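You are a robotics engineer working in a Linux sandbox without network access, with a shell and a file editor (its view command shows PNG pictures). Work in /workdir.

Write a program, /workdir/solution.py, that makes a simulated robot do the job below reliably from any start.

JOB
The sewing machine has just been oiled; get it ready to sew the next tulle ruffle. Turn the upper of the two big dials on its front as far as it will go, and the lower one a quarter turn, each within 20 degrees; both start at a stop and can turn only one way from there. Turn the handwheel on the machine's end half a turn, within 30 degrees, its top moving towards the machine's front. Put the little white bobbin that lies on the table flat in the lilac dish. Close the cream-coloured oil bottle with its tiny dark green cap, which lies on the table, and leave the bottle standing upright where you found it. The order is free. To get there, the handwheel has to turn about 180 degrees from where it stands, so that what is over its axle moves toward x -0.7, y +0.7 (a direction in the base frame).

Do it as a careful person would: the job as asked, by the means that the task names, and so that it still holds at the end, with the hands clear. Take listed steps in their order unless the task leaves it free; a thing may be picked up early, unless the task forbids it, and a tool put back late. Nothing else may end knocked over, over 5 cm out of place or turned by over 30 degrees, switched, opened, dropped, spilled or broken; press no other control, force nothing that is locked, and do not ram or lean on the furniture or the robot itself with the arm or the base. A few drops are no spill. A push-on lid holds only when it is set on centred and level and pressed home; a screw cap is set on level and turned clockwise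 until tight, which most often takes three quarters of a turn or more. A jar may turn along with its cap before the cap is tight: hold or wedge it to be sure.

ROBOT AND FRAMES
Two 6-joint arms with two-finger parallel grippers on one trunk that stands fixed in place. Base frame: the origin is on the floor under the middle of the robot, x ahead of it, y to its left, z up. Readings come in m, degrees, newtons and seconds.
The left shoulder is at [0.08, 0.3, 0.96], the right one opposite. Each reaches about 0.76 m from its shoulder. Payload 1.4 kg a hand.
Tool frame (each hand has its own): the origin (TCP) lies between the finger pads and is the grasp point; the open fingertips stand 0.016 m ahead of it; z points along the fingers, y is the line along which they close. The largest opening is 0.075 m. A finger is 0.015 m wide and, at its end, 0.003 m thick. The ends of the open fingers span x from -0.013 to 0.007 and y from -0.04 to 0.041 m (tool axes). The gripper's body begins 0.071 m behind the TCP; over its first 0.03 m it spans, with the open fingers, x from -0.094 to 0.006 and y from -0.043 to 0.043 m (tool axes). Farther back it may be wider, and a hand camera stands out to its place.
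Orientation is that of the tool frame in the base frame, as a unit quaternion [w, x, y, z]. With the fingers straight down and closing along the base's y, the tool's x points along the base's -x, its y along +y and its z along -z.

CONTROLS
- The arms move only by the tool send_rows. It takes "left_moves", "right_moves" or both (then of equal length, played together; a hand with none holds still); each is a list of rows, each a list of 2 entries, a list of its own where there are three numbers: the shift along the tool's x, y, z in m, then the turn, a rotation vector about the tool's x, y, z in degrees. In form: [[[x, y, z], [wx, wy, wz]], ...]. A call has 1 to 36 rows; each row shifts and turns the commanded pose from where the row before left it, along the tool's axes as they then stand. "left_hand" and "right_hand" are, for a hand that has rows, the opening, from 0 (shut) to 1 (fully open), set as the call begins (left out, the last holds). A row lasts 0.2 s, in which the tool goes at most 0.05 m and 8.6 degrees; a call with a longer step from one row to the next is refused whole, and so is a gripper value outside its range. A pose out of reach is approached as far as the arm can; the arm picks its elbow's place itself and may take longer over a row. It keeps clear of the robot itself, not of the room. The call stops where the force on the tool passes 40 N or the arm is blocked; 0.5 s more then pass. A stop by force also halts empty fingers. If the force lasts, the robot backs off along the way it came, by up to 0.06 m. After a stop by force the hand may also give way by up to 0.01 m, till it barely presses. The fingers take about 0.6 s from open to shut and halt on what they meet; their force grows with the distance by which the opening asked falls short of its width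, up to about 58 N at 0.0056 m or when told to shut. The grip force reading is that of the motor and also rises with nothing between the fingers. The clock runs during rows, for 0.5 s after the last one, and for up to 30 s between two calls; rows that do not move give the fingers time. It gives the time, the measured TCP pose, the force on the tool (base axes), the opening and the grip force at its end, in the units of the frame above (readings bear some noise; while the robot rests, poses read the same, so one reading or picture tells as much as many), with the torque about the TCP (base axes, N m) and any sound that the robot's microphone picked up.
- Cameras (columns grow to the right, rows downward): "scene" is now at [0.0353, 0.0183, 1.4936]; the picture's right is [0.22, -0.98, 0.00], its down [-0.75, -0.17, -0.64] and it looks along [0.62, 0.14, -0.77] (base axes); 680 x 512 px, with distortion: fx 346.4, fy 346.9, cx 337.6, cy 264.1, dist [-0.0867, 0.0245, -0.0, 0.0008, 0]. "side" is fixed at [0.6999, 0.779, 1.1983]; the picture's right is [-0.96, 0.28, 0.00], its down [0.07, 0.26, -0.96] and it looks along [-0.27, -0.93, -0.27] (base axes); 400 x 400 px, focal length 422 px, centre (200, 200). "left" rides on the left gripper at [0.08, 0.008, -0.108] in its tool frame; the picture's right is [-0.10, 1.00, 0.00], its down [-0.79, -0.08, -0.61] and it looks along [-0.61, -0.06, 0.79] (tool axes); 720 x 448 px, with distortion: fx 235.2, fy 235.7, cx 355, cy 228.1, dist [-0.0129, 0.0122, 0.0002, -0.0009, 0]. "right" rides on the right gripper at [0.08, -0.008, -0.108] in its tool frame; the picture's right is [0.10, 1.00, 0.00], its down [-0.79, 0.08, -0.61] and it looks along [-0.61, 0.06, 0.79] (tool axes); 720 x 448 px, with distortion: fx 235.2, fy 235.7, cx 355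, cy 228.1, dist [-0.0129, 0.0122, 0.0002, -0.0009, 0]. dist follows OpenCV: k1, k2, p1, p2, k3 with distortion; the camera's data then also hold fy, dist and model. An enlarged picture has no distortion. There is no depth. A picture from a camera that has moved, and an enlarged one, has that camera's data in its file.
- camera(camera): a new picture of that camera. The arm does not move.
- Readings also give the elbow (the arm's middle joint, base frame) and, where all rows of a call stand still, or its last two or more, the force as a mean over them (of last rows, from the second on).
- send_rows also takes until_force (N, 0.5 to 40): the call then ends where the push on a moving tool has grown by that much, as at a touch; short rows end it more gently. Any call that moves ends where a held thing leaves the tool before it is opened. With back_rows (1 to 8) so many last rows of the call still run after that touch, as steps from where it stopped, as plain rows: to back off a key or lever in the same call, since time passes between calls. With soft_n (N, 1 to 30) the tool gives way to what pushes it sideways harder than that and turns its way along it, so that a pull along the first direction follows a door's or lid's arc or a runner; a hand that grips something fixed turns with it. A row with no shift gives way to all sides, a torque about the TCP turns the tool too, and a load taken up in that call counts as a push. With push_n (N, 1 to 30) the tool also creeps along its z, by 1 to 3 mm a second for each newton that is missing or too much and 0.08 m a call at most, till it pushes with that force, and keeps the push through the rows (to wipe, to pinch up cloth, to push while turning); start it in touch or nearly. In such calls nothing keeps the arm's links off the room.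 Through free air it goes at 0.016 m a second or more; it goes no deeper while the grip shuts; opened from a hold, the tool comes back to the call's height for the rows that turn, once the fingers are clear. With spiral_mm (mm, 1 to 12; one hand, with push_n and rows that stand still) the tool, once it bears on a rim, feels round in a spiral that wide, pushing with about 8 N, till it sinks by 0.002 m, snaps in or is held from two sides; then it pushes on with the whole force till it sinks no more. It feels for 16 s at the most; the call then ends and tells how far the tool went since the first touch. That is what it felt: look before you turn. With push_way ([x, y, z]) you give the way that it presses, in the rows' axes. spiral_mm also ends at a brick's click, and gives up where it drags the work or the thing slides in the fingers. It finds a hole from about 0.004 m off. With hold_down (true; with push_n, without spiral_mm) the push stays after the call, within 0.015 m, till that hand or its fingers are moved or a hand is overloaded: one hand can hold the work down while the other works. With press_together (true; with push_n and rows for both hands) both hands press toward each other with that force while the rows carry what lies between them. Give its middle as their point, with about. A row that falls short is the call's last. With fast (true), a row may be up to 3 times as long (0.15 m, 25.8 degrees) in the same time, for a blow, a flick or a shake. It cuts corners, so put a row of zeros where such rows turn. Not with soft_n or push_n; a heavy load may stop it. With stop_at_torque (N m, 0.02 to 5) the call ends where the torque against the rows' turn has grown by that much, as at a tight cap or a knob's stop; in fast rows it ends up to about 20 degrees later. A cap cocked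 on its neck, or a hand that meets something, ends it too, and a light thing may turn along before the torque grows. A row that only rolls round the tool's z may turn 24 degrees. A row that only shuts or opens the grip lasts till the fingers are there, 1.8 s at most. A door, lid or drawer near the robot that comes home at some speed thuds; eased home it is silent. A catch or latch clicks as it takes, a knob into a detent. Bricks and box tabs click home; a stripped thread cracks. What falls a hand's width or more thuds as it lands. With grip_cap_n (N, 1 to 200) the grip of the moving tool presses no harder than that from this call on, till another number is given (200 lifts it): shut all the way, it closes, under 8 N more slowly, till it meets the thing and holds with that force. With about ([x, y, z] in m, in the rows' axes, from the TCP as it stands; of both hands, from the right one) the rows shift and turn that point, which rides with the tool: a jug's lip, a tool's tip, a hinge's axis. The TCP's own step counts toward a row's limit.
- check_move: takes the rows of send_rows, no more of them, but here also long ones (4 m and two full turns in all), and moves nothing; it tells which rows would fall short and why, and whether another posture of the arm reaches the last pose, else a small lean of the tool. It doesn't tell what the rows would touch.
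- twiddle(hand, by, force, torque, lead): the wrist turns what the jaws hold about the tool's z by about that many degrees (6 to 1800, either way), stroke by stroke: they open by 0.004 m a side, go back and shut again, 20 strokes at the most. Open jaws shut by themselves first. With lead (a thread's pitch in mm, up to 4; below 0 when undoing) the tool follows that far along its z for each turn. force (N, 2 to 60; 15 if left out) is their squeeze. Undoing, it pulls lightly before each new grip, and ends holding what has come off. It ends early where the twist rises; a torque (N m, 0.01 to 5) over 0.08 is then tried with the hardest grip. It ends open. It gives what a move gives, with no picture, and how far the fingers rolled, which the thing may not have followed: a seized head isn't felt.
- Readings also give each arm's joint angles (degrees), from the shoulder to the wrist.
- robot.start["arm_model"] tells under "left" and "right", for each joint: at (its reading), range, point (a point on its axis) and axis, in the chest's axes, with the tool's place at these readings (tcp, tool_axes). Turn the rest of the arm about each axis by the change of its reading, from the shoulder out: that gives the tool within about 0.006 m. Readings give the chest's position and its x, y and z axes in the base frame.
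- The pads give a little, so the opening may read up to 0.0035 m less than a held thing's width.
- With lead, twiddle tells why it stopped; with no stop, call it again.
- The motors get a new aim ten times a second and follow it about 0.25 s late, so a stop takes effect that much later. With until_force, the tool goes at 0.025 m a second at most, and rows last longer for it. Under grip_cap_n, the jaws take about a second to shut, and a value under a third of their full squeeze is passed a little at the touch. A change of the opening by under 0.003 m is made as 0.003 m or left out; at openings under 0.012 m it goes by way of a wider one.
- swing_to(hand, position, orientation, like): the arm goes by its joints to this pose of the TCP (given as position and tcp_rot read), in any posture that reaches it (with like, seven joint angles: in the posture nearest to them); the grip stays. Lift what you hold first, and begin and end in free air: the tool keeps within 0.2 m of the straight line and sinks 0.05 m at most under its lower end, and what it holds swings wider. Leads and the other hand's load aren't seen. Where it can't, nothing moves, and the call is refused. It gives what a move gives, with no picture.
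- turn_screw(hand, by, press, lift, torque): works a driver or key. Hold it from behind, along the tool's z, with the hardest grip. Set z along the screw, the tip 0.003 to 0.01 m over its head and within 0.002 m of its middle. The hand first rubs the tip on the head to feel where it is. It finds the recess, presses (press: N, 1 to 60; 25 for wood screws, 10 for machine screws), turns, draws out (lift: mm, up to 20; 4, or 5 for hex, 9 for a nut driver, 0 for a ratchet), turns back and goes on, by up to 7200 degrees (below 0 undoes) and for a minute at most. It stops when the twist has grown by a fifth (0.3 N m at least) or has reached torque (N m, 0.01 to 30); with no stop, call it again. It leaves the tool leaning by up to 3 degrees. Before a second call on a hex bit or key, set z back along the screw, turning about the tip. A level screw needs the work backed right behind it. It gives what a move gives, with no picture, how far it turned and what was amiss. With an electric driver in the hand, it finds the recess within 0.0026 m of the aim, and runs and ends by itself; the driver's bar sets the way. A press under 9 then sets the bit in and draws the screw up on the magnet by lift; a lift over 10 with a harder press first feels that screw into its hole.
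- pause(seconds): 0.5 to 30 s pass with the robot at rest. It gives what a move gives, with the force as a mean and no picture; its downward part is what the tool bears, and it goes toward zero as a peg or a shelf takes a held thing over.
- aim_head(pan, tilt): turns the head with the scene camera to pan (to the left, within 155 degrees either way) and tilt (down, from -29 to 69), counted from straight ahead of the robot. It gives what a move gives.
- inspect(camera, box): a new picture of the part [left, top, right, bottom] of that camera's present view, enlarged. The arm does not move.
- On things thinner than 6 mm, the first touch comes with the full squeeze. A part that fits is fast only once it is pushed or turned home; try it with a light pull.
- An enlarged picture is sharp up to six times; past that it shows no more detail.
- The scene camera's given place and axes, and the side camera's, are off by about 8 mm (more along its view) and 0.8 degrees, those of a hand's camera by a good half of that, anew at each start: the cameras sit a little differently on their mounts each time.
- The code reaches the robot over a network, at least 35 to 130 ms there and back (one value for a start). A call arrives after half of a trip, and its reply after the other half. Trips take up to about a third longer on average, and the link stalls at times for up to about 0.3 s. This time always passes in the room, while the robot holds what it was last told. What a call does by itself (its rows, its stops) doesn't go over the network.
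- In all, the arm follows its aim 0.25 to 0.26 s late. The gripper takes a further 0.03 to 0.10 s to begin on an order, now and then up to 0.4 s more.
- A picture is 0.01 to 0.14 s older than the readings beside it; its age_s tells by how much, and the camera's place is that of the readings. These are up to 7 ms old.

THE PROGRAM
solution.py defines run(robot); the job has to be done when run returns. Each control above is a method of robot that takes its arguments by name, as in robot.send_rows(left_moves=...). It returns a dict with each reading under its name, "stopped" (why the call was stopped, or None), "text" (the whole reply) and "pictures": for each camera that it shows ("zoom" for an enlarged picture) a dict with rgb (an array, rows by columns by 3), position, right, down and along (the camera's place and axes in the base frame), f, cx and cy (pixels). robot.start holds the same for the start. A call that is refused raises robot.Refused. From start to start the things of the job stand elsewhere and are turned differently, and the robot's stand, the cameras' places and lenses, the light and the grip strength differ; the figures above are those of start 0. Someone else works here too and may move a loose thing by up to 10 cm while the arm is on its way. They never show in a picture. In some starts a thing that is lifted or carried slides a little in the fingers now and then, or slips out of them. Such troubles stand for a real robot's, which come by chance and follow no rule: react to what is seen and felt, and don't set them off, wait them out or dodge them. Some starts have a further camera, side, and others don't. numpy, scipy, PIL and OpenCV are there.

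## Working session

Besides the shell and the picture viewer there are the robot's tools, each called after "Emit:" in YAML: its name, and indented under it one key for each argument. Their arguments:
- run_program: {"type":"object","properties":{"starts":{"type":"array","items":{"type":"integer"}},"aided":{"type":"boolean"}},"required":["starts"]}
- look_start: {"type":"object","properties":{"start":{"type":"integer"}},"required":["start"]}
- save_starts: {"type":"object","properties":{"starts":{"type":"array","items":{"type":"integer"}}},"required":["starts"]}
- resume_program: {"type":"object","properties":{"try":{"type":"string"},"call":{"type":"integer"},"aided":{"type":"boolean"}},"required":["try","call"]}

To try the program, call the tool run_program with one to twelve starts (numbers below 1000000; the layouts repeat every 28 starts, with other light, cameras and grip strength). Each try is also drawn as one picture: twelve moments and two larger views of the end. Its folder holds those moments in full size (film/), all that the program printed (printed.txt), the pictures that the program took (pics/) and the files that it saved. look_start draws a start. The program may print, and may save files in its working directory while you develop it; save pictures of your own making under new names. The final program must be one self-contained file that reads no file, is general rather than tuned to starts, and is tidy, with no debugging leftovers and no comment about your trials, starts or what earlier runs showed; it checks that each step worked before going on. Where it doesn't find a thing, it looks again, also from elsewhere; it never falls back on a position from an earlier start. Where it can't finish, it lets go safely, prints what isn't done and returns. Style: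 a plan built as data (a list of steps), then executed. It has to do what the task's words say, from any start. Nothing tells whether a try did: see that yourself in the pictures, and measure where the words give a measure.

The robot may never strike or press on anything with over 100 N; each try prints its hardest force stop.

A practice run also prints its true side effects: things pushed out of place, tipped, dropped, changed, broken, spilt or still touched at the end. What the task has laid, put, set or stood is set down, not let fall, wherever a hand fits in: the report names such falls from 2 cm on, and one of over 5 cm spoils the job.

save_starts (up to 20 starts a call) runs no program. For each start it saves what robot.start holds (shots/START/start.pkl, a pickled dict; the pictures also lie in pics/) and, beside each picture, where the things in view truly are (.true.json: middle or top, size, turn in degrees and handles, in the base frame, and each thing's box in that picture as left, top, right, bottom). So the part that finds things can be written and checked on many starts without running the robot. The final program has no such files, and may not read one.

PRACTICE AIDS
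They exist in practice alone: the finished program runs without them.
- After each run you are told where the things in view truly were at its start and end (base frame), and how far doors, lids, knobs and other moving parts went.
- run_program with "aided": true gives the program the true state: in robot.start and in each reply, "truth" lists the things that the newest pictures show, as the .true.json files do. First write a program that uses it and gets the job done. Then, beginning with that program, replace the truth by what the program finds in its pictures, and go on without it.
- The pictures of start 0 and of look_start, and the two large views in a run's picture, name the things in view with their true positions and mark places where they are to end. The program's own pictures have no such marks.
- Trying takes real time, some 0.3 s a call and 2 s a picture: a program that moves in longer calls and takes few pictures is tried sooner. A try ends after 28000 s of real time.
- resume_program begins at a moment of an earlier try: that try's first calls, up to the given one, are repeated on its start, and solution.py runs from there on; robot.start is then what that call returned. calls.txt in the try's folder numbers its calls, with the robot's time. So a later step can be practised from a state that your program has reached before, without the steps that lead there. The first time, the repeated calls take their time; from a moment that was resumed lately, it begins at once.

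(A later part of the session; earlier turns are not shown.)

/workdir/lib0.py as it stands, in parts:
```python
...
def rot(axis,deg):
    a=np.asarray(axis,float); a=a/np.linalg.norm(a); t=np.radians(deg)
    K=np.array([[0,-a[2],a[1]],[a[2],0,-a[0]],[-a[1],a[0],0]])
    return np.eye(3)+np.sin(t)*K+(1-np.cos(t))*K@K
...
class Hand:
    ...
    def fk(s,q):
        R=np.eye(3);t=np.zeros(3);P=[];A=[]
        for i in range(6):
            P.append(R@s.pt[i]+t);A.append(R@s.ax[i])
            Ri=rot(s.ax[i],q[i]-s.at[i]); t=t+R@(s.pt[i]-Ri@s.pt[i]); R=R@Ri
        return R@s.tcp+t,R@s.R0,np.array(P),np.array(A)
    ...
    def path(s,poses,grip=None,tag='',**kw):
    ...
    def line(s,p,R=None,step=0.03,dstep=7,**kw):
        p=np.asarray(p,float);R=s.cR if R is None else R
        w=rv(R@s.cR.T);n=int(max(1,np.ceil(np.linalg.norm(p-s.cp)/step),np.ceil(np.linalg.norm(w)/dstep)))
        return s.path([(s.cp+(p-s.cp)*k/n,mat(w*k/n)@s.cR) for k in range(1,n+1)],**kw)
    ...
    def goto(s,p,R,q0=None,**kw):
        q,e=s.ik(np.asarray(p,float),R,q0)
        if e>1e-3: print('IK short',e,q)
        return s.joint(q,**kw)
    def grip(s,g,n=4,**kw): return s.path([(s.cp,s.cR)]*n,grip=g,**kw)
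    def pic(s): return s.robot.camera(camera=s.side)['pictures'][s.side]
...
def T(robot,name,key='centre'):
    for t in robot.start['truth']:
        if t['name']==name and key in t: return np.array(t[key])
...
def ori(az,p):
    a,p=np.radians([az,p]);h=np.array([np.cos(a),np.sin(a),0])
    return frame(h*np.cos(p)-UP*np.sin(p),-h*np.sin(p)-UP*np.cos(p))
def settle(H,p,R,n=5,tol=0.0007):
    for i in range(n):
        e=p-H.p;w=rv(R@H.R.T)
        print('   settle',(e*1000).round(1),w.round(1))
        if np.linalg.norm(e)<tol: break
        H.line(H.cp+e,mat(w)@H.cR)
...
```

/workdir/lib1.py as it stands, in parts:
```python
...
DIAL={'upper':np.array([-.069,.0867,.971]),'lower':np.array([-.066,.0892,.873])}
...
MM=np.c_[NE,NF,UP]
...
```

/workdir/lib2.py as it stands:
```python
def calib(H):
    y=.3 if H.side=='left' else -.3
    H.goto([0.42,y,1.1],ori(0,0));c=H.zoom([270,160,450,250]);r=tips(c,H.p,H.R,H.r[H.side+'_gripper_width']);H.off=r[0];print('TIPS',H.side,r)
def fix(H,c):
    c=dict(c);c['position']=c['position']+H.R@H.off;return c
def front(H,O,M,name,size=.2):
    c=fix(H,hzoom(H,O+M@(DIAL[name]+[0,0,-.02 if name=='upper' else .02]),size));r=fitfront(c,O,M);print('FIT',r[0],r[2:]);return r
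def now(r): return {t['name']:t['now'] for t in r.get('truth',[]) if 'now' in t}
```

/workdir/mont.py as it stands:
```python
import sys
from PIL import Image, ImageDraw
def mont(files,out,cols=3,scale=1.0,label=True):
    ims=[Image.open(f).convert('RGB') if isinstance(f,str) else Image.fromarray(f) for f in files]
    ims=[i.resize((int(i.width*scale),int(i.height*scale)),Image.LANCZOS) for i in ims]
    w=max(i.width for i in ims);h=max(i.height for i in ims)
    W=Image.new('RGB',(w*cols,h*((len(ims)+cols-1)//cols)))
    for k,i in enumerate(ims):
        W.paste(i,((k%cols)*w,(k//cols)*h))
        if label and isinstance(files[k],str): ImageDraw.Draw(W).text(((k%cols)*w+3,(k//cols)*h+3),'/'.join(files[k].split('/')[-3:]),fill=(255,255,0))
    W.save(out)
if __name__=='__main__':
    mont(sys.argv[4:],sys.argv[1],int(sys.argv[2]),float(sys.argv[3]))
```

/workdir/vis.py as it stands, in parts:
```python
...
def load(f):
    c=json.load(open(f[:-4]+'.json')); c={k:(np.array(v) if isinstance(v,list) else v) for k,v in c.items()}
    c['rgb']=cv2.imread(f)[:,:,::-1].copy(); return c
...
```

```bash
cd /workdir; head -c 3500 runs/007_start0/printed.txt; ls runs/007_start0/pics/*.png; cat runs/007_start0/calls.txt | cut -c1-200 | head -30
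```

```text
 left t 3.2 p [0.4216 0.3006 1.1008] err mm [1.6 0.6 0.8] deg [0.2 0.3 0.1] q [  0.  -34.3 145.3 -20.7  90.1  -0.2] F [4.6, 1.2, 4.1] T [0.06, 0.16, -0.05] w 0.075 0.2  []
TIPS left (array([-0.0016, -0.0005,  0.003 ]), np.float64(0.2238687989418091), np.float32(28.839678), np.float32(125.042145))
 left t 6.3 p [0.7227 0.1556 0.9781] err mm [-0.2  3.   4. ] deg [ 0.1 -0.2  0.8] q [  4.2  54.8  54.5  -0.2  51.7 -12.3] F [-3.4, 1.0, 0.4] T [-0.03, 0.11, 0.09] w 0.075 0.0  []
FIT [ 0.7566 -0.0139 -0.0059] ({'upper': np.float64(0.760999705101483), 'lower': np.float64(89.12286241341326)}, array([0.86, 0.97, 0.19]), array([ 4.1, -4.7, -7. , -0.5,  1.7,  0.5]))
 left t 8.2 p [0.7502 0.1236 0.9698] err mm [-1.6  1.3  2.6] deg [-0.4  0.5  0.1] q [ 10.3  58.2  52.8  -5.2  63.8 -35.9] F [-11.9, 2.3, 1.0] T [-0.03, 0.05, -0.04] w 0.075 0.1  []
   settle [ 1.6 -1.3 -2.6] [ 0.4 -0.5 -0.1]
 left t 9.0 p [0.7519 0.1234 0.9679] err mm [-1.5  2.5  3.4] deg [-0.5  0.4  0. ] q [ 10.3  58.6  52.6  -5.7  64.  -36.4] F [-6.8, 2.2, -0.6] T [-0.05, 0.1, -0.07] w 0.075 0.0  []
   settle [-0.1 -1.1 -0.7] [0.  0.1 0. ]
 left t 9.8 p [0.7517 0.1221 0.9677] err mm [-1.6  2.3  3.9] deg [-0.5  0.3 -0. ] q [ 10.5  58.7  52.5  -5.7  64.1 -36.4] F [-7.5, 1.1, 0.1] T [-0.05, 0.07, -0.06] w 0.075 0.0  []
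   settle [ 0.1  0.2 -0.5] [0.  0.1 0. ]
FIT [ 0.7599 -0.0129 -0.007 ] ({'upper': np.float64(0.014637828487835236), 'lower': np.float64(-0.2573170254406989)}, array([0.81, 0.99, 0.67]), array([ 0.5,  1.1, -1. , -0. , -0.2,  0.1]))
   settle [ 0.4  1.2 -1.6] [ 0.  -0.1  0.2]
 left t 10.9 p [0.7524 0.1224 0.965 ] err mm [-1.3  1.4  2.8] deg [-0.4  0.5 -0.1] q [ 10.5  59.   52.3  -5.7  64.1 -36.4] F [-13.0, 2.4, -0.5] T [-0.06, 0.04, 0.0] w 0.075 0.0  []
   settle [-0.3  0.9  1.1] [-0.  -0.2  0.1]
 left t 11.7 p [0.7523 0.1228 0.9656] err mm [-1.1  0.9  2.4] deg [-0.5  0.7 -0.2] q [ 10.4  58.9  52.4  -5.8  64.1 -36.4] F [-3.0, 0.7, 1.1] T [-0.02, 0.08, -0.01] w 0.075 0.1  []
   settle [-0.2  0.5  0.5] [ 0.  -0.2  0.1]
 left t 13.3 p [0.7693 0.1077 0.9695] err mm [-0.6  1.9  6.6] deg [-0.1 -0.4  0.1] q [ 11.7  66.1  38.4   0.1  65.9 -36.4] F [-17.9, 3.9, -0.9] T [-0.07, -0.09, -0.06] w 0.075 0.1  []
 left t 16.2 p [0.7687 0.1069 0.9683] err mm [-1.2  1.1  5.4] deg [-0.3  0.1 -0.1] q [ 11.7  66.5  37.6   0.9  65.5 -36.3] F [-4.0, 0.9, 0.1] T [0.05, 0.16, -0.1] w 0.0569 22.5  []
turn left t 17.5 p [0.7609 0.1086 0.9358] err mm [ -9.    2.8 -27.6] deg [ 2.7  3.1 -0.1] q [ 10.4  77.4  17.   17.8  61.7 -25.7] F [2.7, 1.0, 0.4] T [0.19, -0.03, 0.1] w 0.0569 23.2  []
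{'stitch length dial': 12.6, 'stitch pattern dial': 0.0, 'handwheel': -0.0, 'bobbin winder': 0.0, 'winder shaft': 0.0, 'stitch width wheel': -0.0, 'speed slider': 0.022, 'power switch': 14.0, 'thread tension wheel': -0.0, 'carrying handle': -0.0, 'presser foot lifter': 0.0}
turn left t 18.8 p [0.7672 0.1094 0.9932] err mm [-2.8  3.5 29.5] deg [  7.9 -12.4   0. ] q [  9.5  74.2  16.8  12.8  59.4 -21. ] F [-6.3, 0.9, 3.0] T [0.21, -0.06, -0.24] w 0.0569 22.9  []
{'stitch length dial': 17.5, 'stitch pattern dial': 0.0, 'handwheel': -0.0, 'bobbin winder': 0.0, 'winder shaft': 0.0, 'stitch width wheel': -0.0, 'speed slider': 0.022, 'power switch': 14.0, 'thread tension wheel': -0.0, 'carrying handle': -0.0, 'presser foot lifter': 0.0}
turn left t 20.0 p [0.7622 0.1113 0.9648] err mm [-8.   5.3  0.7] deg [ 14.6 -16.    0.3] q [  8.8  77.4  14.3  15.4  57.6 -15.5] F [2.7, 0.2, -0.4] T [0.24, 0.14, -0.54] w 0.0569 22.7  []
{'stitruns/007_start0/pics/000_left.png
runs/007_start0/pics/000_right.png
runs/007_start0/pics/000_scene.png
runs/007_start0/pics/000_side.png
runs/007_start0/pics/002_zoom.png
runs/007_start0/pics/005_zoom.png
runs/007_start0/pics/009_zoom.png
runs/007_start0/pics/014_left.png
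runs/007_start0/pics/016_left.png
runs/007_start0/pics/019_scene.png
runs/007_start0/pics/021_scene.png
runs/007_start0/pics/023_scene.png
runs/007_start0/pics/025_scene.png
runs/007_start0/pics/026_left.png
runs/007_start0/pics/029_zoom.png
1 3.2 s send_rows
2 3.3 s inspect
3 6.3 s send_rows
4 6.4 s inspect
5 8.2 s send_rows
6 9.0 s send_rows
7 9.8 s send_rows
8 9.8 s inspect
9 10.9 s send_rows
10 11.7 s send_rows
11 13.3 s send_rows
12 13.4 s camera
13 16.2 s send_rows
14 16.3 s camera
15 17.5 s send_rows
16 17.6 s camera
17 18.8 s send_rows
18 18.8 s camera
19 20.0 s send_rows
20 20.1 s camera
21 21.3 s send_rows
22 21.4 s camera
23 21.5 s camera
24 23.0 s send_rows
25 24.4 s send_rows
26 24.5 s inspect
```

View /workdir/runs/007_start0/film.png

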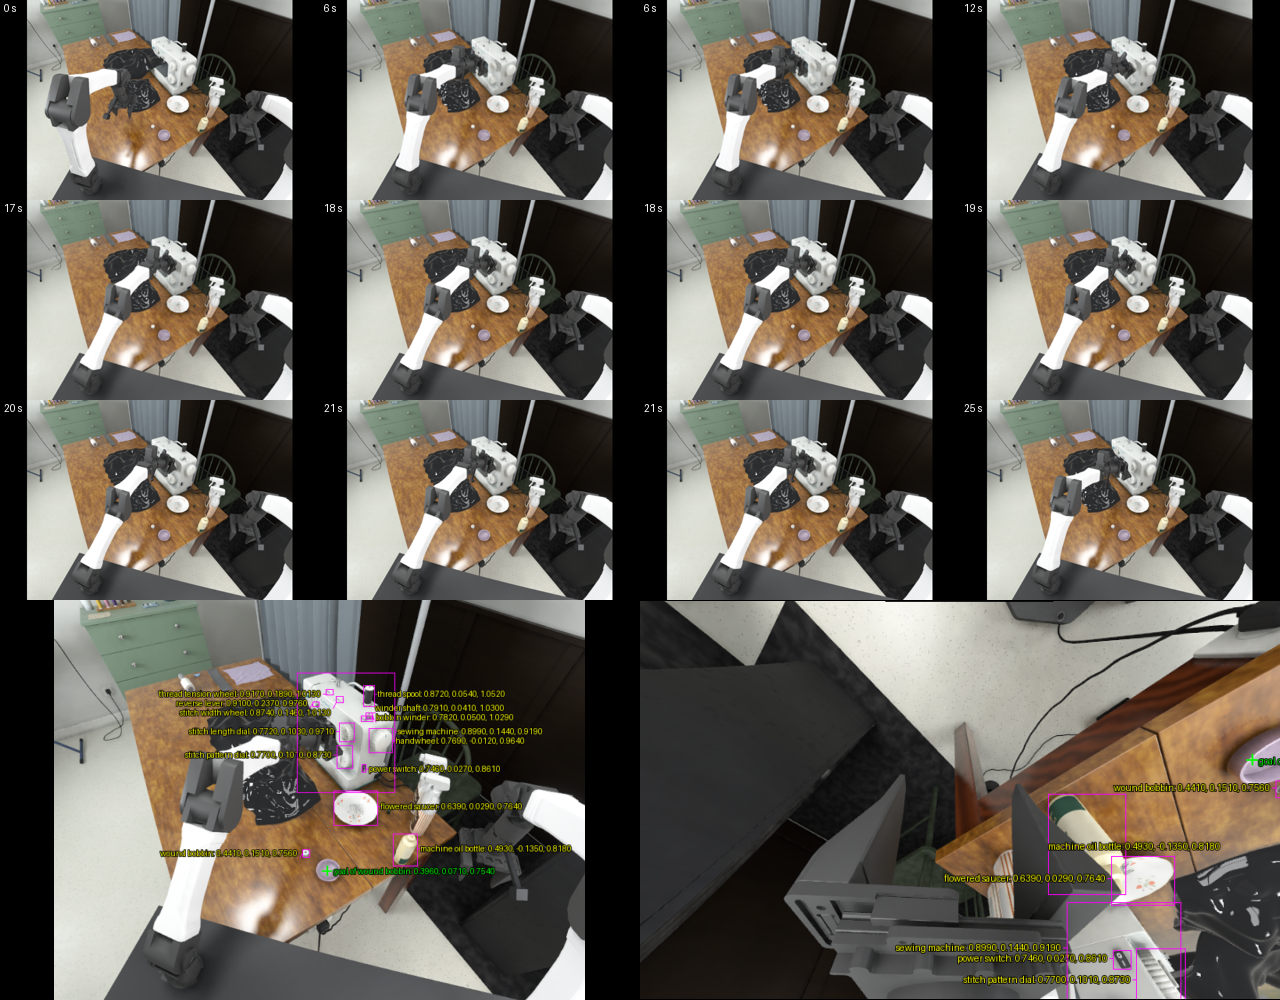

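```bash
cd /workdir; python3 -c "
from vis import *
from mont import mont
d='runs/007_start0/pics/'
ims=[load(d+f)['rgb'][100:400,200:560] for f in ['014_left.png','016_left.png','026_left.png']]+[cv2.resize(load(d+f)['rgb'][110:235,290:440],None,fx=2.4,fy=2.4) for f in ['019_scene.png','021_scene.png','023_scene.png']]
mont(ims,'pics/m1.png',3,1.5)"; cat t1.py | head -40
```

```text
from kin import *; from truth import *
np.set_printoptions(precision=3,suppress=True,linewidth=200)
st=start(0); L=Arm(st,'left'); Rr=Arm(st,'right')
print(L.fk(L.at)[2])
print(L.fk([-0.4,25.1,73.7,82.2,89.7,-0.2])[:2])
for s in [0,1,5,7,26]:
    d=things(s); print('start',s)
    for nm,arm in [('stitch length dial',L),('stitch pattern dial',L),('handwheel',Rr)]:
        c=np.array(d[nm]['centre']);a=np.array(d[nm]['axis']);a/=np.linalg.norm(a)
        for back in (0.01,0.08):
            out=[]
            for roll in range(-180,181,30):
                R=rot(a,roll)@frame(-a,[0,0,1])
                q,e=arm.ik(c+a*back,R,[0,40,90,-30,90,0])
                if e>1e-3: q,e=arm.ik(c+a*back,R,[0,40,90,-30,90,np.sign(roll)*100])
                if e>1e-3: q,e=arm.ik(c+a*back,R,[0,40,90,-30,90,-np.sign(roll)*100])
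                out.append('%d:%s'%(roll,'ok' if e<1e-3 else '%.0f'%(e*1000)))
                if roll==0: q0=q
            print(' ',nm,back,' '.join(out),q0.round())
```

View /workdir/pics/m1.png

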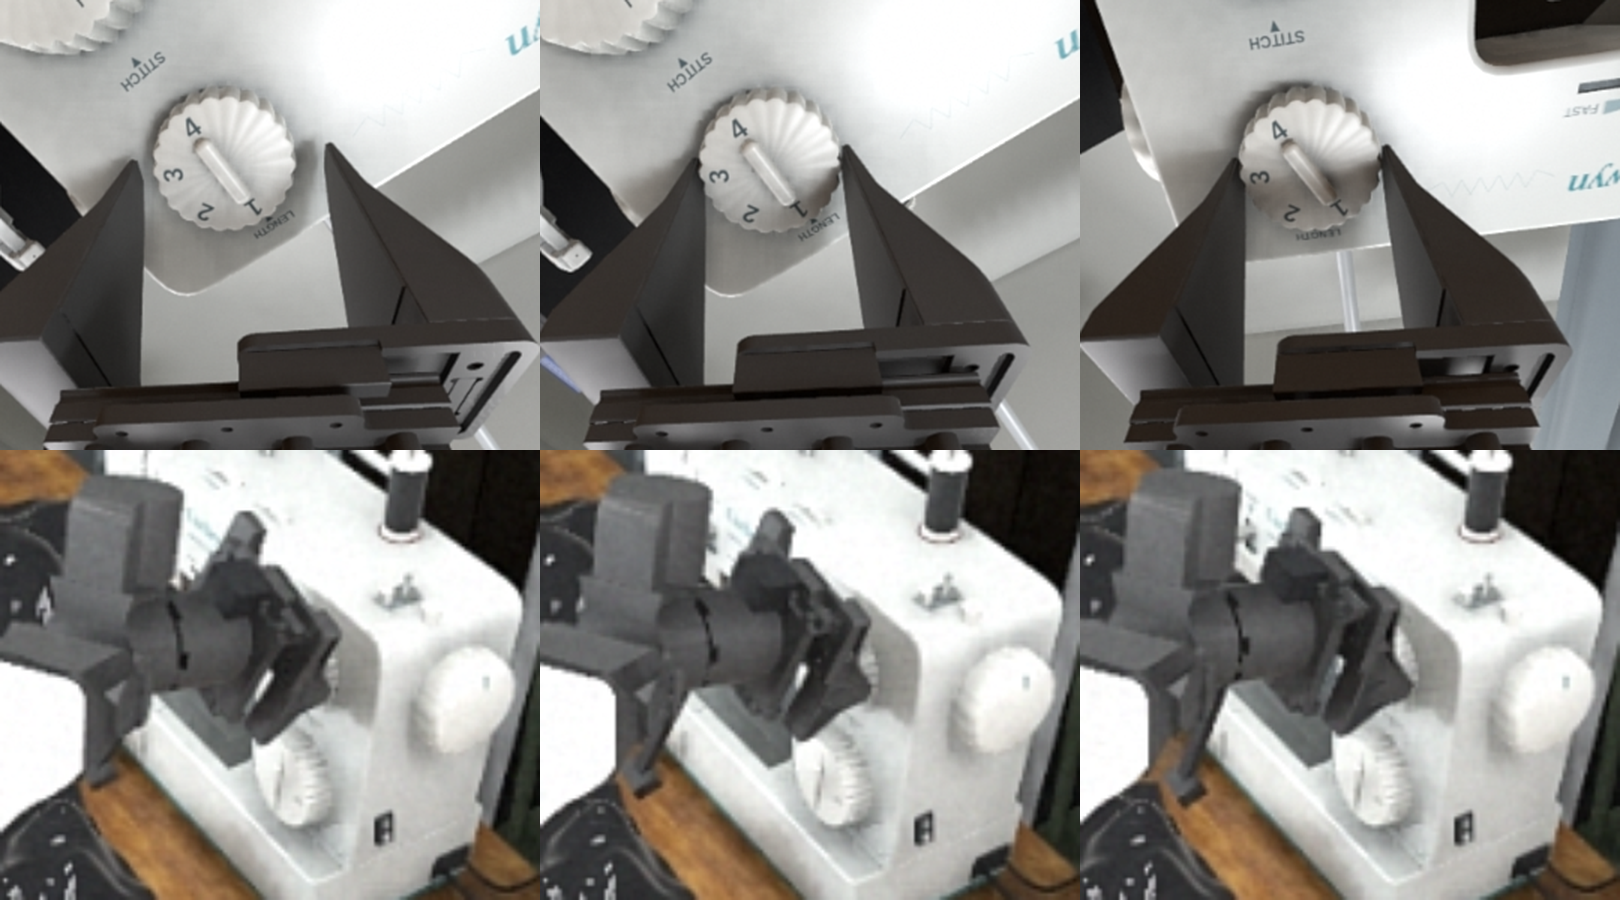

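```bash
cd /workdir; cat > e4.py <<'E'
def run(robot):
    L=Hand(robot,'left');calib(L)
    O=T(robot,'handwheel','pivot')*[1,1,0];M=MM
    def pose(name,out,roll,tilt=15):
        R=rot(M[:,1],roll)@M@MM.T@ori(-45,tilt);return O+M@(DIAL[name]+[0,out,0])-R[:,2]*.016,R
    p,R=pose('upper',.06,0);L.goto(p,R)
    p,R=pose('lower',.05,0);L.goto(p,R)
    O,M,a,_,_=front(L,O,M,'lower')
    p,R=pose('lower',.018,0);L.goto(p,R,grip=.35);settle(L,p,R)
    O,M,a,_,_=front(L,O,M,'lower')
    p,R=pose('lower',.018,0);settle(L,p,R)
    L.line(L.cp-M[:,1]*.028,step=.002,until_force=6);print('tip f',((L.p+L.R[:,2]*.016-O)@M-DIAL['lower'])*1000);L.pic()
    L.grip(0,6,grip_cap_n=30);L.pic()
    for k in range(3):
        c=O+M@DIAL['lower'];p0,R0=L.cp,L.cR
        L.path([(c+rot(M[:,1],t)@(p0-c),rot(M[:,1],t)@R0) for t in(5,10,15)],tag='turn')
        print(now(robot.camera(camera='left')))
    L.grip(.35,4);L.line(L.cp+M[:,1]*.04,step=.01)
    O,M,a,_,_=front(L,O,M,'lower')
E
cat lib0.py lib1.py lib2.py e4.py > solution.py
```

```text
(no output)
```

Emit:
run_program:
  starts: [5]
  aided: true

```text
start 5: the program ran to its end; ended at 28 s after 28 calls; force stops 0; side effects: none; picture: runs/008_start5/film.png
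truly, at the start (base frame, m): stitch length dial middle [0.666, 0.138, 0.971], turned to 0.0 degrees (shut 0.0, open 180.0); stitch pattern dial middle [0.664, 0.137, 0.873], turned to 0.0 degrees (shut 0.0, open 180.0); handwheel middle [0.663, 0.024, 0.964], turned to 0.0 degrees (shut 0.0, open 360.0); wound bobbin middle [0.322, 0.037, 0.756], turned -128.0 degrees; lilac dish top [0.238, 0.144, 0.754], turned 122.0 degrees; machine oil bottle middle [0.396, -0.091, 0.818], turned 149.0 degrees; starch spray bottle middle [0.521, -0.136, 0.865], turned 173.0 degrees; gathered tulle ruffle middle [0.575, 0.373, 0.78], its own corners [[0.48, 0.344, 0.751], [0.609, 0.463, 0.786], [0.616, 0.47, 0.812], [0.499, 0.363, 0.816]], 44% lying open; starch spray trigger middle [0.524, -0.115, 0.94], turned to -0.0 degrees (shut 0.0, open 22.0); lilac dish middle [0.238, 0.144, 0.761], turned 122.0 degrees; starch spray bottle middle [0.603, -0.134, 0.865], turned 177.0 degrees; starch spray trigger middle [0.604, -0.112, 0.94], turned to -0.0 degrees (shut 0.0, open 22.0); flowered saucer middle [0.533, 0.064, 0.764], turned -135.0 degrees; oil bottle cap middle [0.559, -0.049, 0.757], turned -135.0 degrees; power switch middle [0.64, 0.063, 0.861], turned to 14.0 degrees (shut -14.0, open 14.0); bobbin winder middle [0.676, 0.085, 1.029], slid to 0.0 (shut 0.0, open 0.008)
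truly, at the end (base frame, m): stitch length dial middle [0.666, 0.138, 0.971], turned to 0.0 degrees (shut 0.0, open 180.0); stitch pattern dial middle [0.664, 0.137, 0.873], turned to 0.0 degrees (shut 0.0, open 180.0); handwheel middle [0.663, 0.024, 0.964], turned to 0.0 degrees (shut 0.0, open 360.0); wound bobbin middle [0.322, 0.037, 0.756], turned -128.0 degrees; lilac dish top [0.238, 0.144, 0.754], turned 122.0 degrees; machine oil bottle middle [0.396, -0.091, 0.818], turned 149.0 degrees; power switch middle [0.64, 0.063, 0.861], turned to 14.0 degrees (shut -14.0, open 14.0); sewing machine middle [0.793, 0.179, 0.919], turned -135.0 degrees; flowered saucer middle [0.533, 0.064, 0.764], turned -135.0 degrees; bobbin winder middle [0.676, 0.085, 1.029], slid to 0.0 (shut 0.0, open 0.008); starch spray bottle middle [0.521, -0.136, 0.865], turned 173.0 degrees; gathered tulle ruffle middle [0.575, 0.373, 0.78], its own corners [[0.48, 0.344, 0.751], [0.609, 0.463, 0.786], [0.616, 0.47, 0.812], [0.499, 0.363, 0.817]], 44% lying open; winder shaft middle [0.684, 0.076, 1.03], turned to -0.0 degrees (shut 0.0, open 360.0); stitch width wheel middle [0.768, 0.182, 1.013], turned to -0.0 degrees (shut -50.0, open 50.0); reverse lever middle [0.804, 0.273, 0.976], slid to -0.0 (shut 0.0, open 0.012); starch spray trigger middle [0.524, -0.115, 0.94], turned to -0.0 degrees (shut 0.0, open 22.0)
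truly, parts that move: stitch length dial turns from 0 (shut) to 180 (open) degrees: 0 at the start, 0 to 0 on the way, 0 at the end; stitch pattern dial turns from 0 (shut) to 180 (open) degrees: 0 at the start, 0 to 0 on the way, 0 at the end; handwheel turns from 0 (shut) to 360 (open) degrees: 0 at the start, 0 to 0 on the way, 0 at the end; starch spray trigger turns from 0 (shut) to 22 (open) degrees: -0 at the start, -0 to -0 on the way, -0 at the end; starch spray trigger turns from 0 (shut) to 22 (open) degrees: -0 at the start, -0 to -0 on the way, -0 at the end; power switch turns from -14 (shut) to 14 (open) degrees: 14 at the start, 14 to 14 on the way, 14 at the end; bobbin winder slides from 0 (shut) to 8 (open) mm: 0 at the start, 0 to 0 on the way, 0 at the end; winder shaft turns from 0 (shut) to 360 (open) degrees: -0 at the start, -0 to -0 on the way, -0 at the end
 p [0.628  0.1658 0.9016] err mm [-16.6  16.6  -5.7] deg [ 0.3  0.2 -0. ] q [  3.9  40.2 102.9 -36.7  51.1 -15.9] F [4.0, -0.3, -1.2] T [-0.02, -0.01, 0.01] w 0.0267 0.1 stopped in row 5 (left hand): the force on the tool changed by as much as was asked; the commanded pose now lies on the row's line, as far along as the tool got ["stopped in row 5 (left hand): the force on the tool changed by as much as was asked; the commanded pose now lies on the row's line, as far along as the tool got"]
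tip f [-2.0317 13.0668  5.9026]
 left t 20.0 p [0.6275 0.1655 0.9006] err mm [-0.5 -0.3 -1. ] deg [-0.1 -0.1  0.1] q [  3.9  40.2 103.1 -37.   51.1 -15.8] F [0.4, 0.2, 0.9] T [0.0, 0.01, -0.03] w 0.0 0.1  []
turn left t 21.4 p [0.6282 0.1661 0.9043] err mm [-1.6 -1.5  3.3] deg [ 0.5 -0.5  0.2] q [  2.   42.2  98.1 -32.6  45.8  -3.3] F [-6.0, -0.5, 1.2] T [0.06, -0.11, 0.03] w 0.0 0.2  []
{'stitch length dial': 0.0, 'stitch pattern dial': 0.0, 'handwheel': 0.0, 'power switch': 14.0, 'speed slider': 0.022, 'bobbin winder': 0.0, 'winder shaft': -0.0, 'stitch width wheel': -0.0, 'reverse lever': -0.0}
turn left t 22.8 p [0.6299 0.1671 0.9032] err mm [-1.6 -2.1  3.5] deg [ 0.2 -0.5  0.1] q [  0.   46.2  92.7 -31.4  40.   11.1] F [-2.1, -0.6, 1.3] T [0.04, -0.07, -0.02] w 0.0 0.1  []
{'stitch length dial': 0.0, 'stitch pattern dial': 0.0, 'handwheel': 0.0, 'power switch': 14.0, 'speed slider': 0.022, 'bobbin winder': 0.0, 'winder shaft': -0.0, 'stitch width wheel': -0.0, 'reverse lever': -0.0, 'thread tension wheel': -0.0}
turn left t 24.1 p [0.6307 0.1691 0.8983] err mm [-2.2 -1.4  0.5] deg [ 0.2 -0.  -0.1] q [ -1.7  51.1  87.7 -31.9  34.7  26.2] F [-7.7, -1.3, 2.1] T [0.05, -0.05, 0.01] w 0.0 0.0  []
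{'stitch length dial': 0.0, 'stitch pattern dial': 0.0, 'handwheel': 0.0, 'power switch': 14.0, 'speed slider': 0.022, 'bobbin winder': 0.0, 'winder shaft': -0.0, 'stitch width wheel': -0.0, 'reverse lever': -0.0, 'thread tension wheel': -0.0}
 left t 25.9 p [0.6306 0.1691 0.8983] err mm [-2.3 -1.4  0.5] deg [ 0.2 -0.  -0.1] q [ -1.7  51.1  87.7 -31.8  34.7  26.2] F [-3.5, -1.4, 0.0] T [0.03, -0.03, 0.03] w 0.026 0.2  []
 left t 27.4 p [0.6042 0.1951 0.8881] err mm [-0.6 -3.8 -8.5] deg [-0.1  1.6  0.1] q [ -4.9  48.   95.6 -33.8  31.8  24.8] F [7.3, 0.7, -2.6] T [-0.05, 0.13, 0.04] w 0.026 0.1  []
FIT [0.772  0.0651 0.0203] ({'upper': np.float64(56.79687017678398), 'lower': np.float64(1.4407989207958707)}, array([0.21, 0.16, 0.86]), array([-3.2, -3.1, -4.3,  0.3, -2.7, -2.8]))
```

```bash
cd /workdir; ls runs; head -c 2600 runs/008_start5/printed.txt; ls runs/008_start5/pics/*.png | tr '\n' ' '; cat runs/008_start5/calls.txt | tr '\n' ';'
```

```text
003_start0
004_start0
005_start0
006_start0
007_start0
008_start5
 left t 3.2 p [0.4193 0.3    1.099 ] err mm [-0.6  0.  -0.8] deg [0.1 0.6 0.1] q [  0.1 -34.8 145.7 -20.3  90.2   0. ] F [2.9, -0.7, 3.0] T [0.0, 0.11, -0.01] w 0.075 0.2  []
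TIPS left (array([ 0.0029,  0.0001, -0.0046]), np.float64(-0.15858187989658673), np.float32(25.031685), np.float32(109.839966))
 left t 5.7 p [0.6075 0.1968 0.9778] err mm [ 0.4 -0.7  2.7] deg [ 0.1 -0.8  0.4] q [ -0.2  27.5 101.3 -18.9  47.1 -14.6] F [-8.6, -0.1, 0.3] T [-0.02, -0.02, 0.02] w 0.075 0.0  []
 left t 6.9 p [0.6133 0.1885 0.8856] err mm [ 3.  -1.5  8.5] deg [ 0.2 -1.  -0.1] q [  0.8  39.7 105.9 -35.9  47.7 -14.5] F [0.3, 0.1, 2.6] T [0.02, 0.09, -0.05] w 0.075 0.0  []
FIT [0.7332 0.0693 0.0177] ({'upper': np.float64(0.4806102437852928), 'lower': np.float64(91.20627292055585)}, array([0.47, 0.83, 0.33]), array([-15.2,  -4.2,  17.6,   2.5,  -4.7,  -0.5]))
 left t 8.6 p [0.6188 0.1641 0.8933] err mm [-3.6 -1.7 -0.3] deg [-0.2  0.7 -0.1] q [  4.1  39.7 104.9 -36.7  51.  -16.1] F [-3.3, 0.0, 1.1] T [-0.01, 0.14, -0.01] w 0.0267 0.1  []
   settle [3.6 1.7 0.3] [ 0.2 -0.7  0.1]
 left t 9.4 p [0.6234 0.165  0.8973] err mm [-2.6 -2.4  3.4] deg [-0.1  0.3 -0.1] q [  4.1  40.  104.1 -37.2  51.2 -16.3] F [-7.0, 1.2, 2.6] T [-0.06, 0.08, -0.04] w 0.0267 0.1  []
   settle [-1.   0.8 -3.7] [-0.1  0.4 -0.1]
 left t 10.2 p [0.6237 0.1664 0.8914] err mm [-1.3 -1.8  1.2] deg [0.  0.3 0. ] q [  3.9  40.7 104.1 -37.4  51.1 -16.3] F [-3.9, 0.2, 1.8] T [0.03, 0.08, 0.06] w 0.0267 0.1  []
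   settle [-1.3 -0.6  2.2] [-0.1  0.  -0.1]
 left t 11.1 p [0.6237 0.1661 0.892 ] err mm [-0.  -1.5 -0.4] deg [0.1 0.3 0.1] q [  3.9  40.6 104.1 -37.4  51.1 -16.3] F [4.8, -0.8, -1.5] T [0.03, 0.06, 0.04] w 0.0267 0.1  []
   settle [-1.3 -0.3  1.6] [-0.1  0.  -0.1]
 left t 11.9 p [0.6238 0.1661 0.8923] err mm [ 1.4 -1.1 -1.7] deg [0.2 0.3 0.2] q [  3.9  40.6 104.  -37.4  51.1 -16.3] F [5.4, 0.0, -2.0] T [0.02, 0.13, 0.0] w 0.0267 0.0  []
   settle [-1.4 -0.3  1.3] [-0.1  0.  -0.1]
 left t 12.7 p [0.6223 0.166  0.8905] err mm [ 1.2 -0.9 -4.8] deg [0.2 0.5 0.3] q [  3.9  40.6 104.3 -37.3  51.1 -16.3] F [6.3, -0.6, -1.8] T [0.0, 0.0, -0.01] w 0.0267 0.0  []
FIT [0.7346 0.0687 0.02  ] ({'upper': np.float64(0.2400980160622055), 'lower': np.float64(-0.09842776815129639)}, array([0.33, 0.49, 0.6 ]), array([ 1.3,  2.6,  2.1, -0.2,  0. ,  0.2]))
   settle [1.3 2.1 5. ] [-0.2 -0.2  0.1]
 left t 13.9 p [0.6226 0.1687 0.8915] err mm [ 0.2 -0.3 -8.9] deg [0.4 0.7 0.4] q [  3.6  40.5 104.3 -37.2  50.9 -16.3] F [3.9, -0.3, -2.9] T [0.01, -0.12, 0.04] w 0.0267 0.1  []
   settle [ 1.  -0.6  4. ] [-0.1 -0.2 -0.1]
 left t 14.8runs/008_start5/pics/000_left.png runs/008_start5/pics/000_right.png runs/008_start5/pics/000_scene.png runs/008_start5/pics/000_side.png runs/008_start5/pics/002_zoom.png runs/008_start5/pics/006_zoom.png runs/008_start5/pics/014_zoom.png runs/008_start5/pics/020_left.png runs/008_start5/pics/022_left.png runs/008_start5/pics/024_left.png runs/008_start5/pics/027_left.png runs/008_start5/pics/029_left.png runs/008_start5/pics/032_zoom.png 1 3.2 s send_rows;2 3.4 s inspect;3 5.7 s send_rows;4 6.9 s send_rows;5 7.0 s inspect;6 8.6 s send_rows;7 9.4 s send_rows;8 10.2 s send_rows;9 11.1 s send_rows;10 11.9 s send_rows;11 12.7 s send_rows;12 12.9 s inspect;13 13.9 s send_rows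;14 14.8 s send_rows;15 15.6 s send_rows;16 17.2 s send_rows;17 17.4 s camera;18 20.0 s send_rows;19 20.1 s camera;20 21.4 s send_rows;21 21.5 s camera;22 22.8 s send_rows;23 22.9 s camera;24 24.1 s send_rows;25 24.2 s camera;26 25.9 s send_rows;27 27.4 s send_rows;28 27.5 s inspect;
```

```bash
cd /workdir; cat > e5.py <<'E'
import pickle
def run(robot):
    rng=np.random.default_rng(1);LOG=[]
    for side,poses in (('left',[([.6,.2,.95],ori(-45,15)),([.38,.2,.85],ori(0,80))]),('right',[([.42,-.3,1.05],ori(20,48))])):
        H=Hand(robot,side);H.show=lambda tag='':None
        p,R=H.p,H.R
        H.r=robot.swing_to(hand=side,position=list(map(float,p)),orientation=list(map(float,Rot.from_matrix(R).as_quat(scalar_first=True))),like=H.r[side+'_joint angles']);H.cp,H.cR=p,R
        for p,R in poses:
            H.goto(p,R);q0=exact(H,H.cp,H.cR,H.q);cq=q0
            for k in range(24):
                q1=q0+rng.uniform(-1.3,1.3,6);n=[1,2,4][k%3]
                H.path([H.fk(cq+(q1-cq)*i/n)[:2] for i in range(1,n+1)]);cq=q1
                LOG.append((side,tuple(p),n,cq,H.q,H.p,H.R,H.r[side+'_wrist_force'],H.r[side+'_wrist_torque'],H.fk(H.q)))
    pickle.dump(LOG,open('log.pkl','wb'))
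def exact(H,p,R,q):
    q=np.array(q,float)
    for k in range(8):
        p1,R1,P,A=H.fk(q);q+=np.degrees(np.linalg.solve(np.r_[np.cross(A,p1-P).T,A.T],np.r_[p-p1,Rot.from_matrix(R@R1.T).as_rotvec()]))
    return q
E
cat lib0.py e5.py > solution.py
```

```text
(no output)
```

Emit:
run_program:
  starts: [5,0,7]
  aided: true

```text
start 5: the program ran to its end; ended at 90 s after 77 calls; force stops 0; side effects: none; picture: runs/009_start5/film.png
truly, at the start (base frame, m): stitch length dial middle [0.666, 0.138, 0.971], turned to 0.0 degrees (shut 0.0, open 180.0); stitch pattern dial middle [0.664, 0.137, 0.873], turned to 0.0 degrees (shut 0.0, open 180.0); handwheel middle [0.663, 0.024, 0.964], turned to 0.0 degrees (shut 0.0, open 360.0); wound bobbin middle [0.322, 0.037, 0.756], turned -128.0 degrees; lilac dish top [0.238, 0.144, 0.754], turned 122.0 degrees; machine oil bottle middle [0.396, -0.091, 0.818], turned 149.0 degrees; starch spray bottle middle [0.521, -0.136, 0.865], turned 173.0 degrees; gathered tulle ruffle middle [0.575, 0.373, 0.78], its own corners [[0.48, 0.344, 0.751], [0.609, 0.463, 0.786], [0.616, 0.47, 0.812], [0.499, 0.363, 0.816]], 44% lying open; starch spray trigger middle [0.524, -0.115, 0.94], turned to -0.0 degrees (shut 0.0, open 22.0); lilac dish middle [0.238, 0.144, 0.761], turned 122.0 degrees; starch spray bottle middle [0.603, -0.134, 0.865], turned 177.0 degrees; starch spray trigger middle [0.604, -0.112, 0.94], turned to -0.0 degrees (shut 0.0, open 22.0); flowered saucer middle [0.533, 0.064, 0.764], turned -135.0 degrees; oil bottle cap middle [0.559, -0.049, 0.757], turned -135.0 degrees; power switch middle [0.64, 0.063, 0.861], turned to 14.0 degrees (shut -14.0, open 14.0); bobbin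 winder middle [0.676, 0.085, 1.029], slid to 0.0 (shut 0.0, open 0.008)
truly, at the end (base frame, m): stitch length dial middle [0.666, 0.138, 0.971], turned to 0.0 degrees (shut 0.0, open 180.0); stitch pattern dial middle [0.664, 0.137, 0.873], turned to 0.0 degrees (shut 0.0, open 180.0); handwheel middle [0.663, 0.024, 0.964], turned to 0.0 degrees (shut 0.0, open 360.0); wound bobbin middle [0.322, 0.037, 0.756], turned -128.0 degrees; lilac dish top [0.238, 0.144, 0.754], turned 122.0 degrees; machine oil bottle middle [0.396, -0.091, 0.818], turned 149.0 degrees; lilac dish middle [0.238, 0.144, 0.761], turned 122.0 degrees; flowered saucer middle [0.533, 0.064, 0.764], turned -135.0 degrees; starch spray trigger middle [0.524, -0.115, 0.94], turned to -0.0 degrees (shut 0.0, open 22.0); gathered tulle ruffle middle [0.575, 0.373, 0.78], its own corners [[0.48, 0.344, 0.751], [0.609, 0.463, 0.786], [0.616, 0.47, 0.812], [0.499, 0.363, 0.816]], 44% lying open; starch spray bottle middle [0.521, -0.136, 0.865], turned 173.0 degrees; starch spray trigger middle [0.604, -0.112, 0.94], turned to -0.0 degrees (shut 0.0, open 22.0); power switch middle [0.64, 0.063, 0.861], turned to 14.0 degrees (shut -14.0, open 14.0); starch spray bottle middle [0.603, -0.134, 0.865], turned 177.0 degrees; oil bottle cap middle [0.559, -0.049, 0.757], turned -135.0 degrees; bobbin winder middle [0.676, 0.085, 1.029], slid to 0.0 (shut 0.0, open 0.008)
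truly, parts that move: stitch length dial turns from 0 (shut) to 180 (open) degrees: 0 at the start, 0 to 0 on the way, 0 at the end; stitch pattern dial turns from 0 (shut) to 180 (open) degrees: 0 at the start, 0 to 0 on the way, 0 at the end; handwheel turns from 0 (shut) to 360 (open) degrees: 0 at the start, 0 to 0 on the way, 0 at the end; starch spray trigger turns from 0 (shut) to 22 (open) degrees: -0 at the start, -0 to -0 on the way, -0 at the end; starch spray trigger turns from 0 (shut) to 22 (open) degrees: -0 at the start, -0 to -0 on the way, -0 at the end; power switch turns from -14 (shut) to 14 (open) degrees: 14 at the start, 14 to 14 on the way, 14 at the end; bobbin winder slides from 0 (shut) to 8 (open) mm: 0 at the start, 0 to 0 on the way, 0 at the end; winder shaft turns from 0 (shut) to 360 (open) degrees: -0 at the start, -0 to -0 on the way, -0 at the end

start 0: the program ran to its end; ended at 86 s after 77 calls; force stops 0; side effects: none; picture: runs/009_start0/film.png
truly, at the start (base frame, m): stitch length dial middle [0.772, 0.103, 0.971], turned to 0.0 degrees (shut 0.0, open 180.0); stitch pattern dial middle [0.77, 0.101, 0.873], turned to 0.0 degrees (shut 0.0, open 180.0); handwheel middle [0.769, -0.012, 0.964], turned to 0.0 degrees (shut 0.0, open 360.0); wound bobbin middle [0.441, 0.151, 0.756], turned -2.0 degrees; lilac dish top [0.396, 0.071, 0.754], turned -142.0 degrees; machine oil bottle middle [0.493, -0.135, 0.818], turned 40.0 degrees; starch spray bottle middle [0.627, -0.172, 0.865], turned 173.0 degrees; lilac dish middle [0.396, 0.071, 0.761], turned -142.0 degrees; starch spray trigger middle [0.63, -0.15, 0.94], turned to -0.0 degrees (shut 0.0, open 22.0); gathered tulle ruffle middle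 [0.681, 0.338, 0.78], its own corners [[0.586, 0.308, 0.751], [0.715, 0.427, 0.786], [0.722, 0.435, 0.812], [0.605, 0.328, 0.816]], 44% lying open; starch spray bottle middle [0.709, -0.169, 0.865], turned 177.0 degrees; starch spray trigger middle [0.71, -0.148, 0.94], turned to -0.0 degrees (shut 0.0, open 22.0); sewing machine plug middle [0.272, 0.06, 0.668], turned -45.0 degrees; oil bottle cap middle [0.665, -0.085, 0.757], turned -135.0 degrees; flowered saucer middle [0.639, 0.029, 0.764], turned -135.0 degrees; power switch middle [0.746, 0.027, 0.861], turned to 14.0 degrees (shut -14.0, open 14.0)
truly, at the end (base frame, m): stitch length dial middle [0.772, 0.103, 0.971], turned to 0.0 degrees (shut 0.0, open 180.0); stitch pattern dial middle [0.77, 0.101, 0.873], turned to 0.0 degrees (shut 0.0, open 180.0); handwheel middle [0.769, -0.012, 0.964], turned to 0.0 degrees (shut 0.0, open 360.0); wound bobbin middle [0.441, 0.151, 0.756], turned -2.0 degrees; lilac dish top [0.396, 0.071, 0.754], turned -142.0 degrees; machine oil bottle middle [0.493, -0.135, 0.818], turned 40.0 degrees; lilac dish middle [0.396, 0.071, 0.761], turned -142.0 degrees; sewing machine plug middle [0.272, 0.06, 0.668], turned -45.0 degrees; starch spray trigger middle [0.63, -0.15, 0.94], turned to -0.0 degrees (shut 0.0, open 22.0); starch spray bottle middle [0.627, -0.172, 0.865], turned 173.0 degrees; flowered saucer middle [0.639, 0.029, 0.764], turned -135.0 degrees; gathered tulle ruffle middle [0.681, 0.338, 0.78], its own corners [[0.586, 0.308, 0.751], [0.715, 0.427, 0.786], [0.722, 0.435, 0.812], [0.605, 0.328, 0.816]], 44% lying open; starch spray trigger middle [0.71, -0.148, 0.94], turned to -0.0 degrees (shut 0.0, open 22.0); starch spray bottle middle [0.709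, -0.169, 0.865], turned 177.0 degrees; power switch middle [0.746, 0.027, 0.861], turned to 14.0 degrees (shut -14.0, open 14.0); oil bottle cap middle [0.665, -0.085, 0.757], turned -135.0 degrees
truly, parts that move: stitch length dial turns from 0 (shut) to 180 (open) degrees: 0 at the start, 0 to 0 on the way, 0 at the end; stitch pattern dial turns from 0 (shut) to 180 (open) degrees: 0 at the start, 0 to 0 on the way, 0 at the end; handwheel turns from 0 (shut) to 360 (open) degrees: 0 at the start, 0 to 0 on the way, 0 at the end; starch spray trigger turns from 0 (shut) to 22 (open) degrees: -0 at the start, -0 to -0 on the way, -0 at the end; starch spray trigger turns from 0 (shut) to 22 (open) degrees: -0 at the start, -0 to -0 on the way, -0 at the end; power switch turns from -14 (shut) to 14 (open) degrees: 14 at the start, 14 to 14 on the way, 14 at the end; bobbin winder slides from 0 (shut) to 8 (open) mm: 0 at the start, 0 to 0 on the way, 0 at the end; winder shaft turns from 0 (shut) to 360 (open) degrees: -0 at the start, -0 to -0 on the way, -0 at the end

start 7: the program ran to its end; ended at 90 s after 77 calls; force stops 0; side effects: none; picture: runs/009_start7/film.png
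truly, at the start (base frame, m): stitch length dial middle [0.631, 0.174, 0.971], turned to 0.0 degrees (shut 0.0, open 180.0); stitch pattern dial middle [0.628, 0.172, 0.873], turned to 0.0 degrees (shut 0.0, open 180.0); handwheel middle [0.628, 0.059, 0.964], turned to 0.0 degrees (shut 0.0, open 360.0); wound bobbin middle [0.251, 0.238, 0.756], turned -141.0 degrees; lilac dish top [0.235, 0.136, 0.754], turned 84.0 degrees; machine oil bottle middle [0.372, 0.001, 0.818], turned 145.0 degrees; gathered tulle ruffle middle [0.54, 0.408, 0.78], its own corners [[0.445, 0.379, 0.751], [0.574, 0.498, 0.786], [0.581, 0.505, 0.812], [0.464, 0.399, 0.816]], 44% lying open; starch spray bottle middle [0.486, -0.101, 0.865], turned 173.0 degrees; starch spray trigger middle [0.489, -0.079, 0.94], turned to -0.0 degrees (shut 0.0, open 22.0); flowered saucer middle [0.498, 0.1, 0.764], turned -135.0 degrees; starch spray bottle middle [0.568, -0.099, 0.865], turned 177.0 degrees; lilac dish middle [0.235, 0.136, 0.761], turned 84.0 degrees; starch spray trigger middle [0.569, -0.077, 0.94], turned to -0.0 degrees (shut 0.0, open 22.0); power switch middle [0.604, 0.098, 0.861], turned to 14.0 degrees (shut -14.0, open 14.0); bobbin winder middle [0.64, 0.121, 1.029], slid to 0.0 (shut 0.0, open 0.008); oil bottle cap middle [0.523, -0.014, 0.757], turned -135.0 degrees
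truly, at the end (base frame, m): stitch length dial middle [0.631, 0.174, 0.971], turned to 0.0 degrees (shut 0.0, open 180.0); stitch pattern dial middle [0.628, 0.172, 0.873], turned to 0.0 degrees (shut 0.0, open 180.0); handwheel middle [0.628, 0.059, 0.964], turned to 0.0 degrees (shut 0.0, open 360.0); wound bobbin middle [0.251, 0.238, 0.756], turned -141.0 degrees; lilac dish top [0.235, 0.136, 0.754], turned 84.0 degrees; machine oil bottle middle [0.372, 0.001, 0.818], turned 145.0 degrees; flowered saucer middle [0.498, 0.1, 0.764], turned -135.0 degrees; lilac dish middle [0.235, 0.136, 0.761], turned 84.0 degrees; power switch middle [0.604, 0.098, 0.861], turned to 14.0 degrees (shut -14.0, open 14.0); starch spray trigger middle [0.489, -0.079, 0.94], turned to -0.0 degrees (shut 0.0, open 22.0); gathered tulle ruffle middle [0.54, 0.408, 0.78], its own corners [[0.445, 0.379, 0.751], [0.574, 0.498, 0.786], [0.581, 0.505, 0.812], [0.464, 0.399, 0.816]], 44% lying open; oil bottle cap middle [0.523, -0.014, 0.757], turned -135.0 degrees; starch spray bottle middle [0.486, -0.101, 0.865], turned 173.0 degrees; starch spray trigger middle [0.569, -0.077, 0.94], turned to -0.0 degrees (shut 0.0, open 22.0); bobbin winder middle [0.64, 0.121, 1.029], slid to 0.0 (shut 0.0, open 0.008); starch spray bottle middle [0.568, -0.099, 0.865], turned 177.0 degrees
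truly, parts that move: stitch length dial turns from 0 (shut) to 180 (open) degrees: 0 at the start, 0 to 0 on the way, 0 at the end; stitch pattern dial turns from 0 (shut) to 180 (open) degrees: 0 at the start, 0 to 0 on the way, 0 at the end; handwheel turns from 0 (shut) to 360 (open) degrees: 0 at the start, 0 to 0 on the way, 0 at the end; starch spray trigger turns from 0 (shut) to 22 (open) degrees: -0 at the start, -0 to -0 on the way, -0 at the end; starch spray trigger turns from 0 (shut) to 22 (open) degrees: -0 at the start, -0 to -0 on the way, -0 at the end; power switch turns from -14 (shut) to 14 (open) degrees: 14 at the start, 14 to 14 on the way, 14 at the end; bobbin winder slides from 0 (shut) to 8 (open) mm: 0 at the start, 0 to 0 on the way, 0 at the end; winder shaft turns from 0 (shut) to 360 (open) degrees: -0 at the start, -0 to -0 on the way, -0 at the end
```

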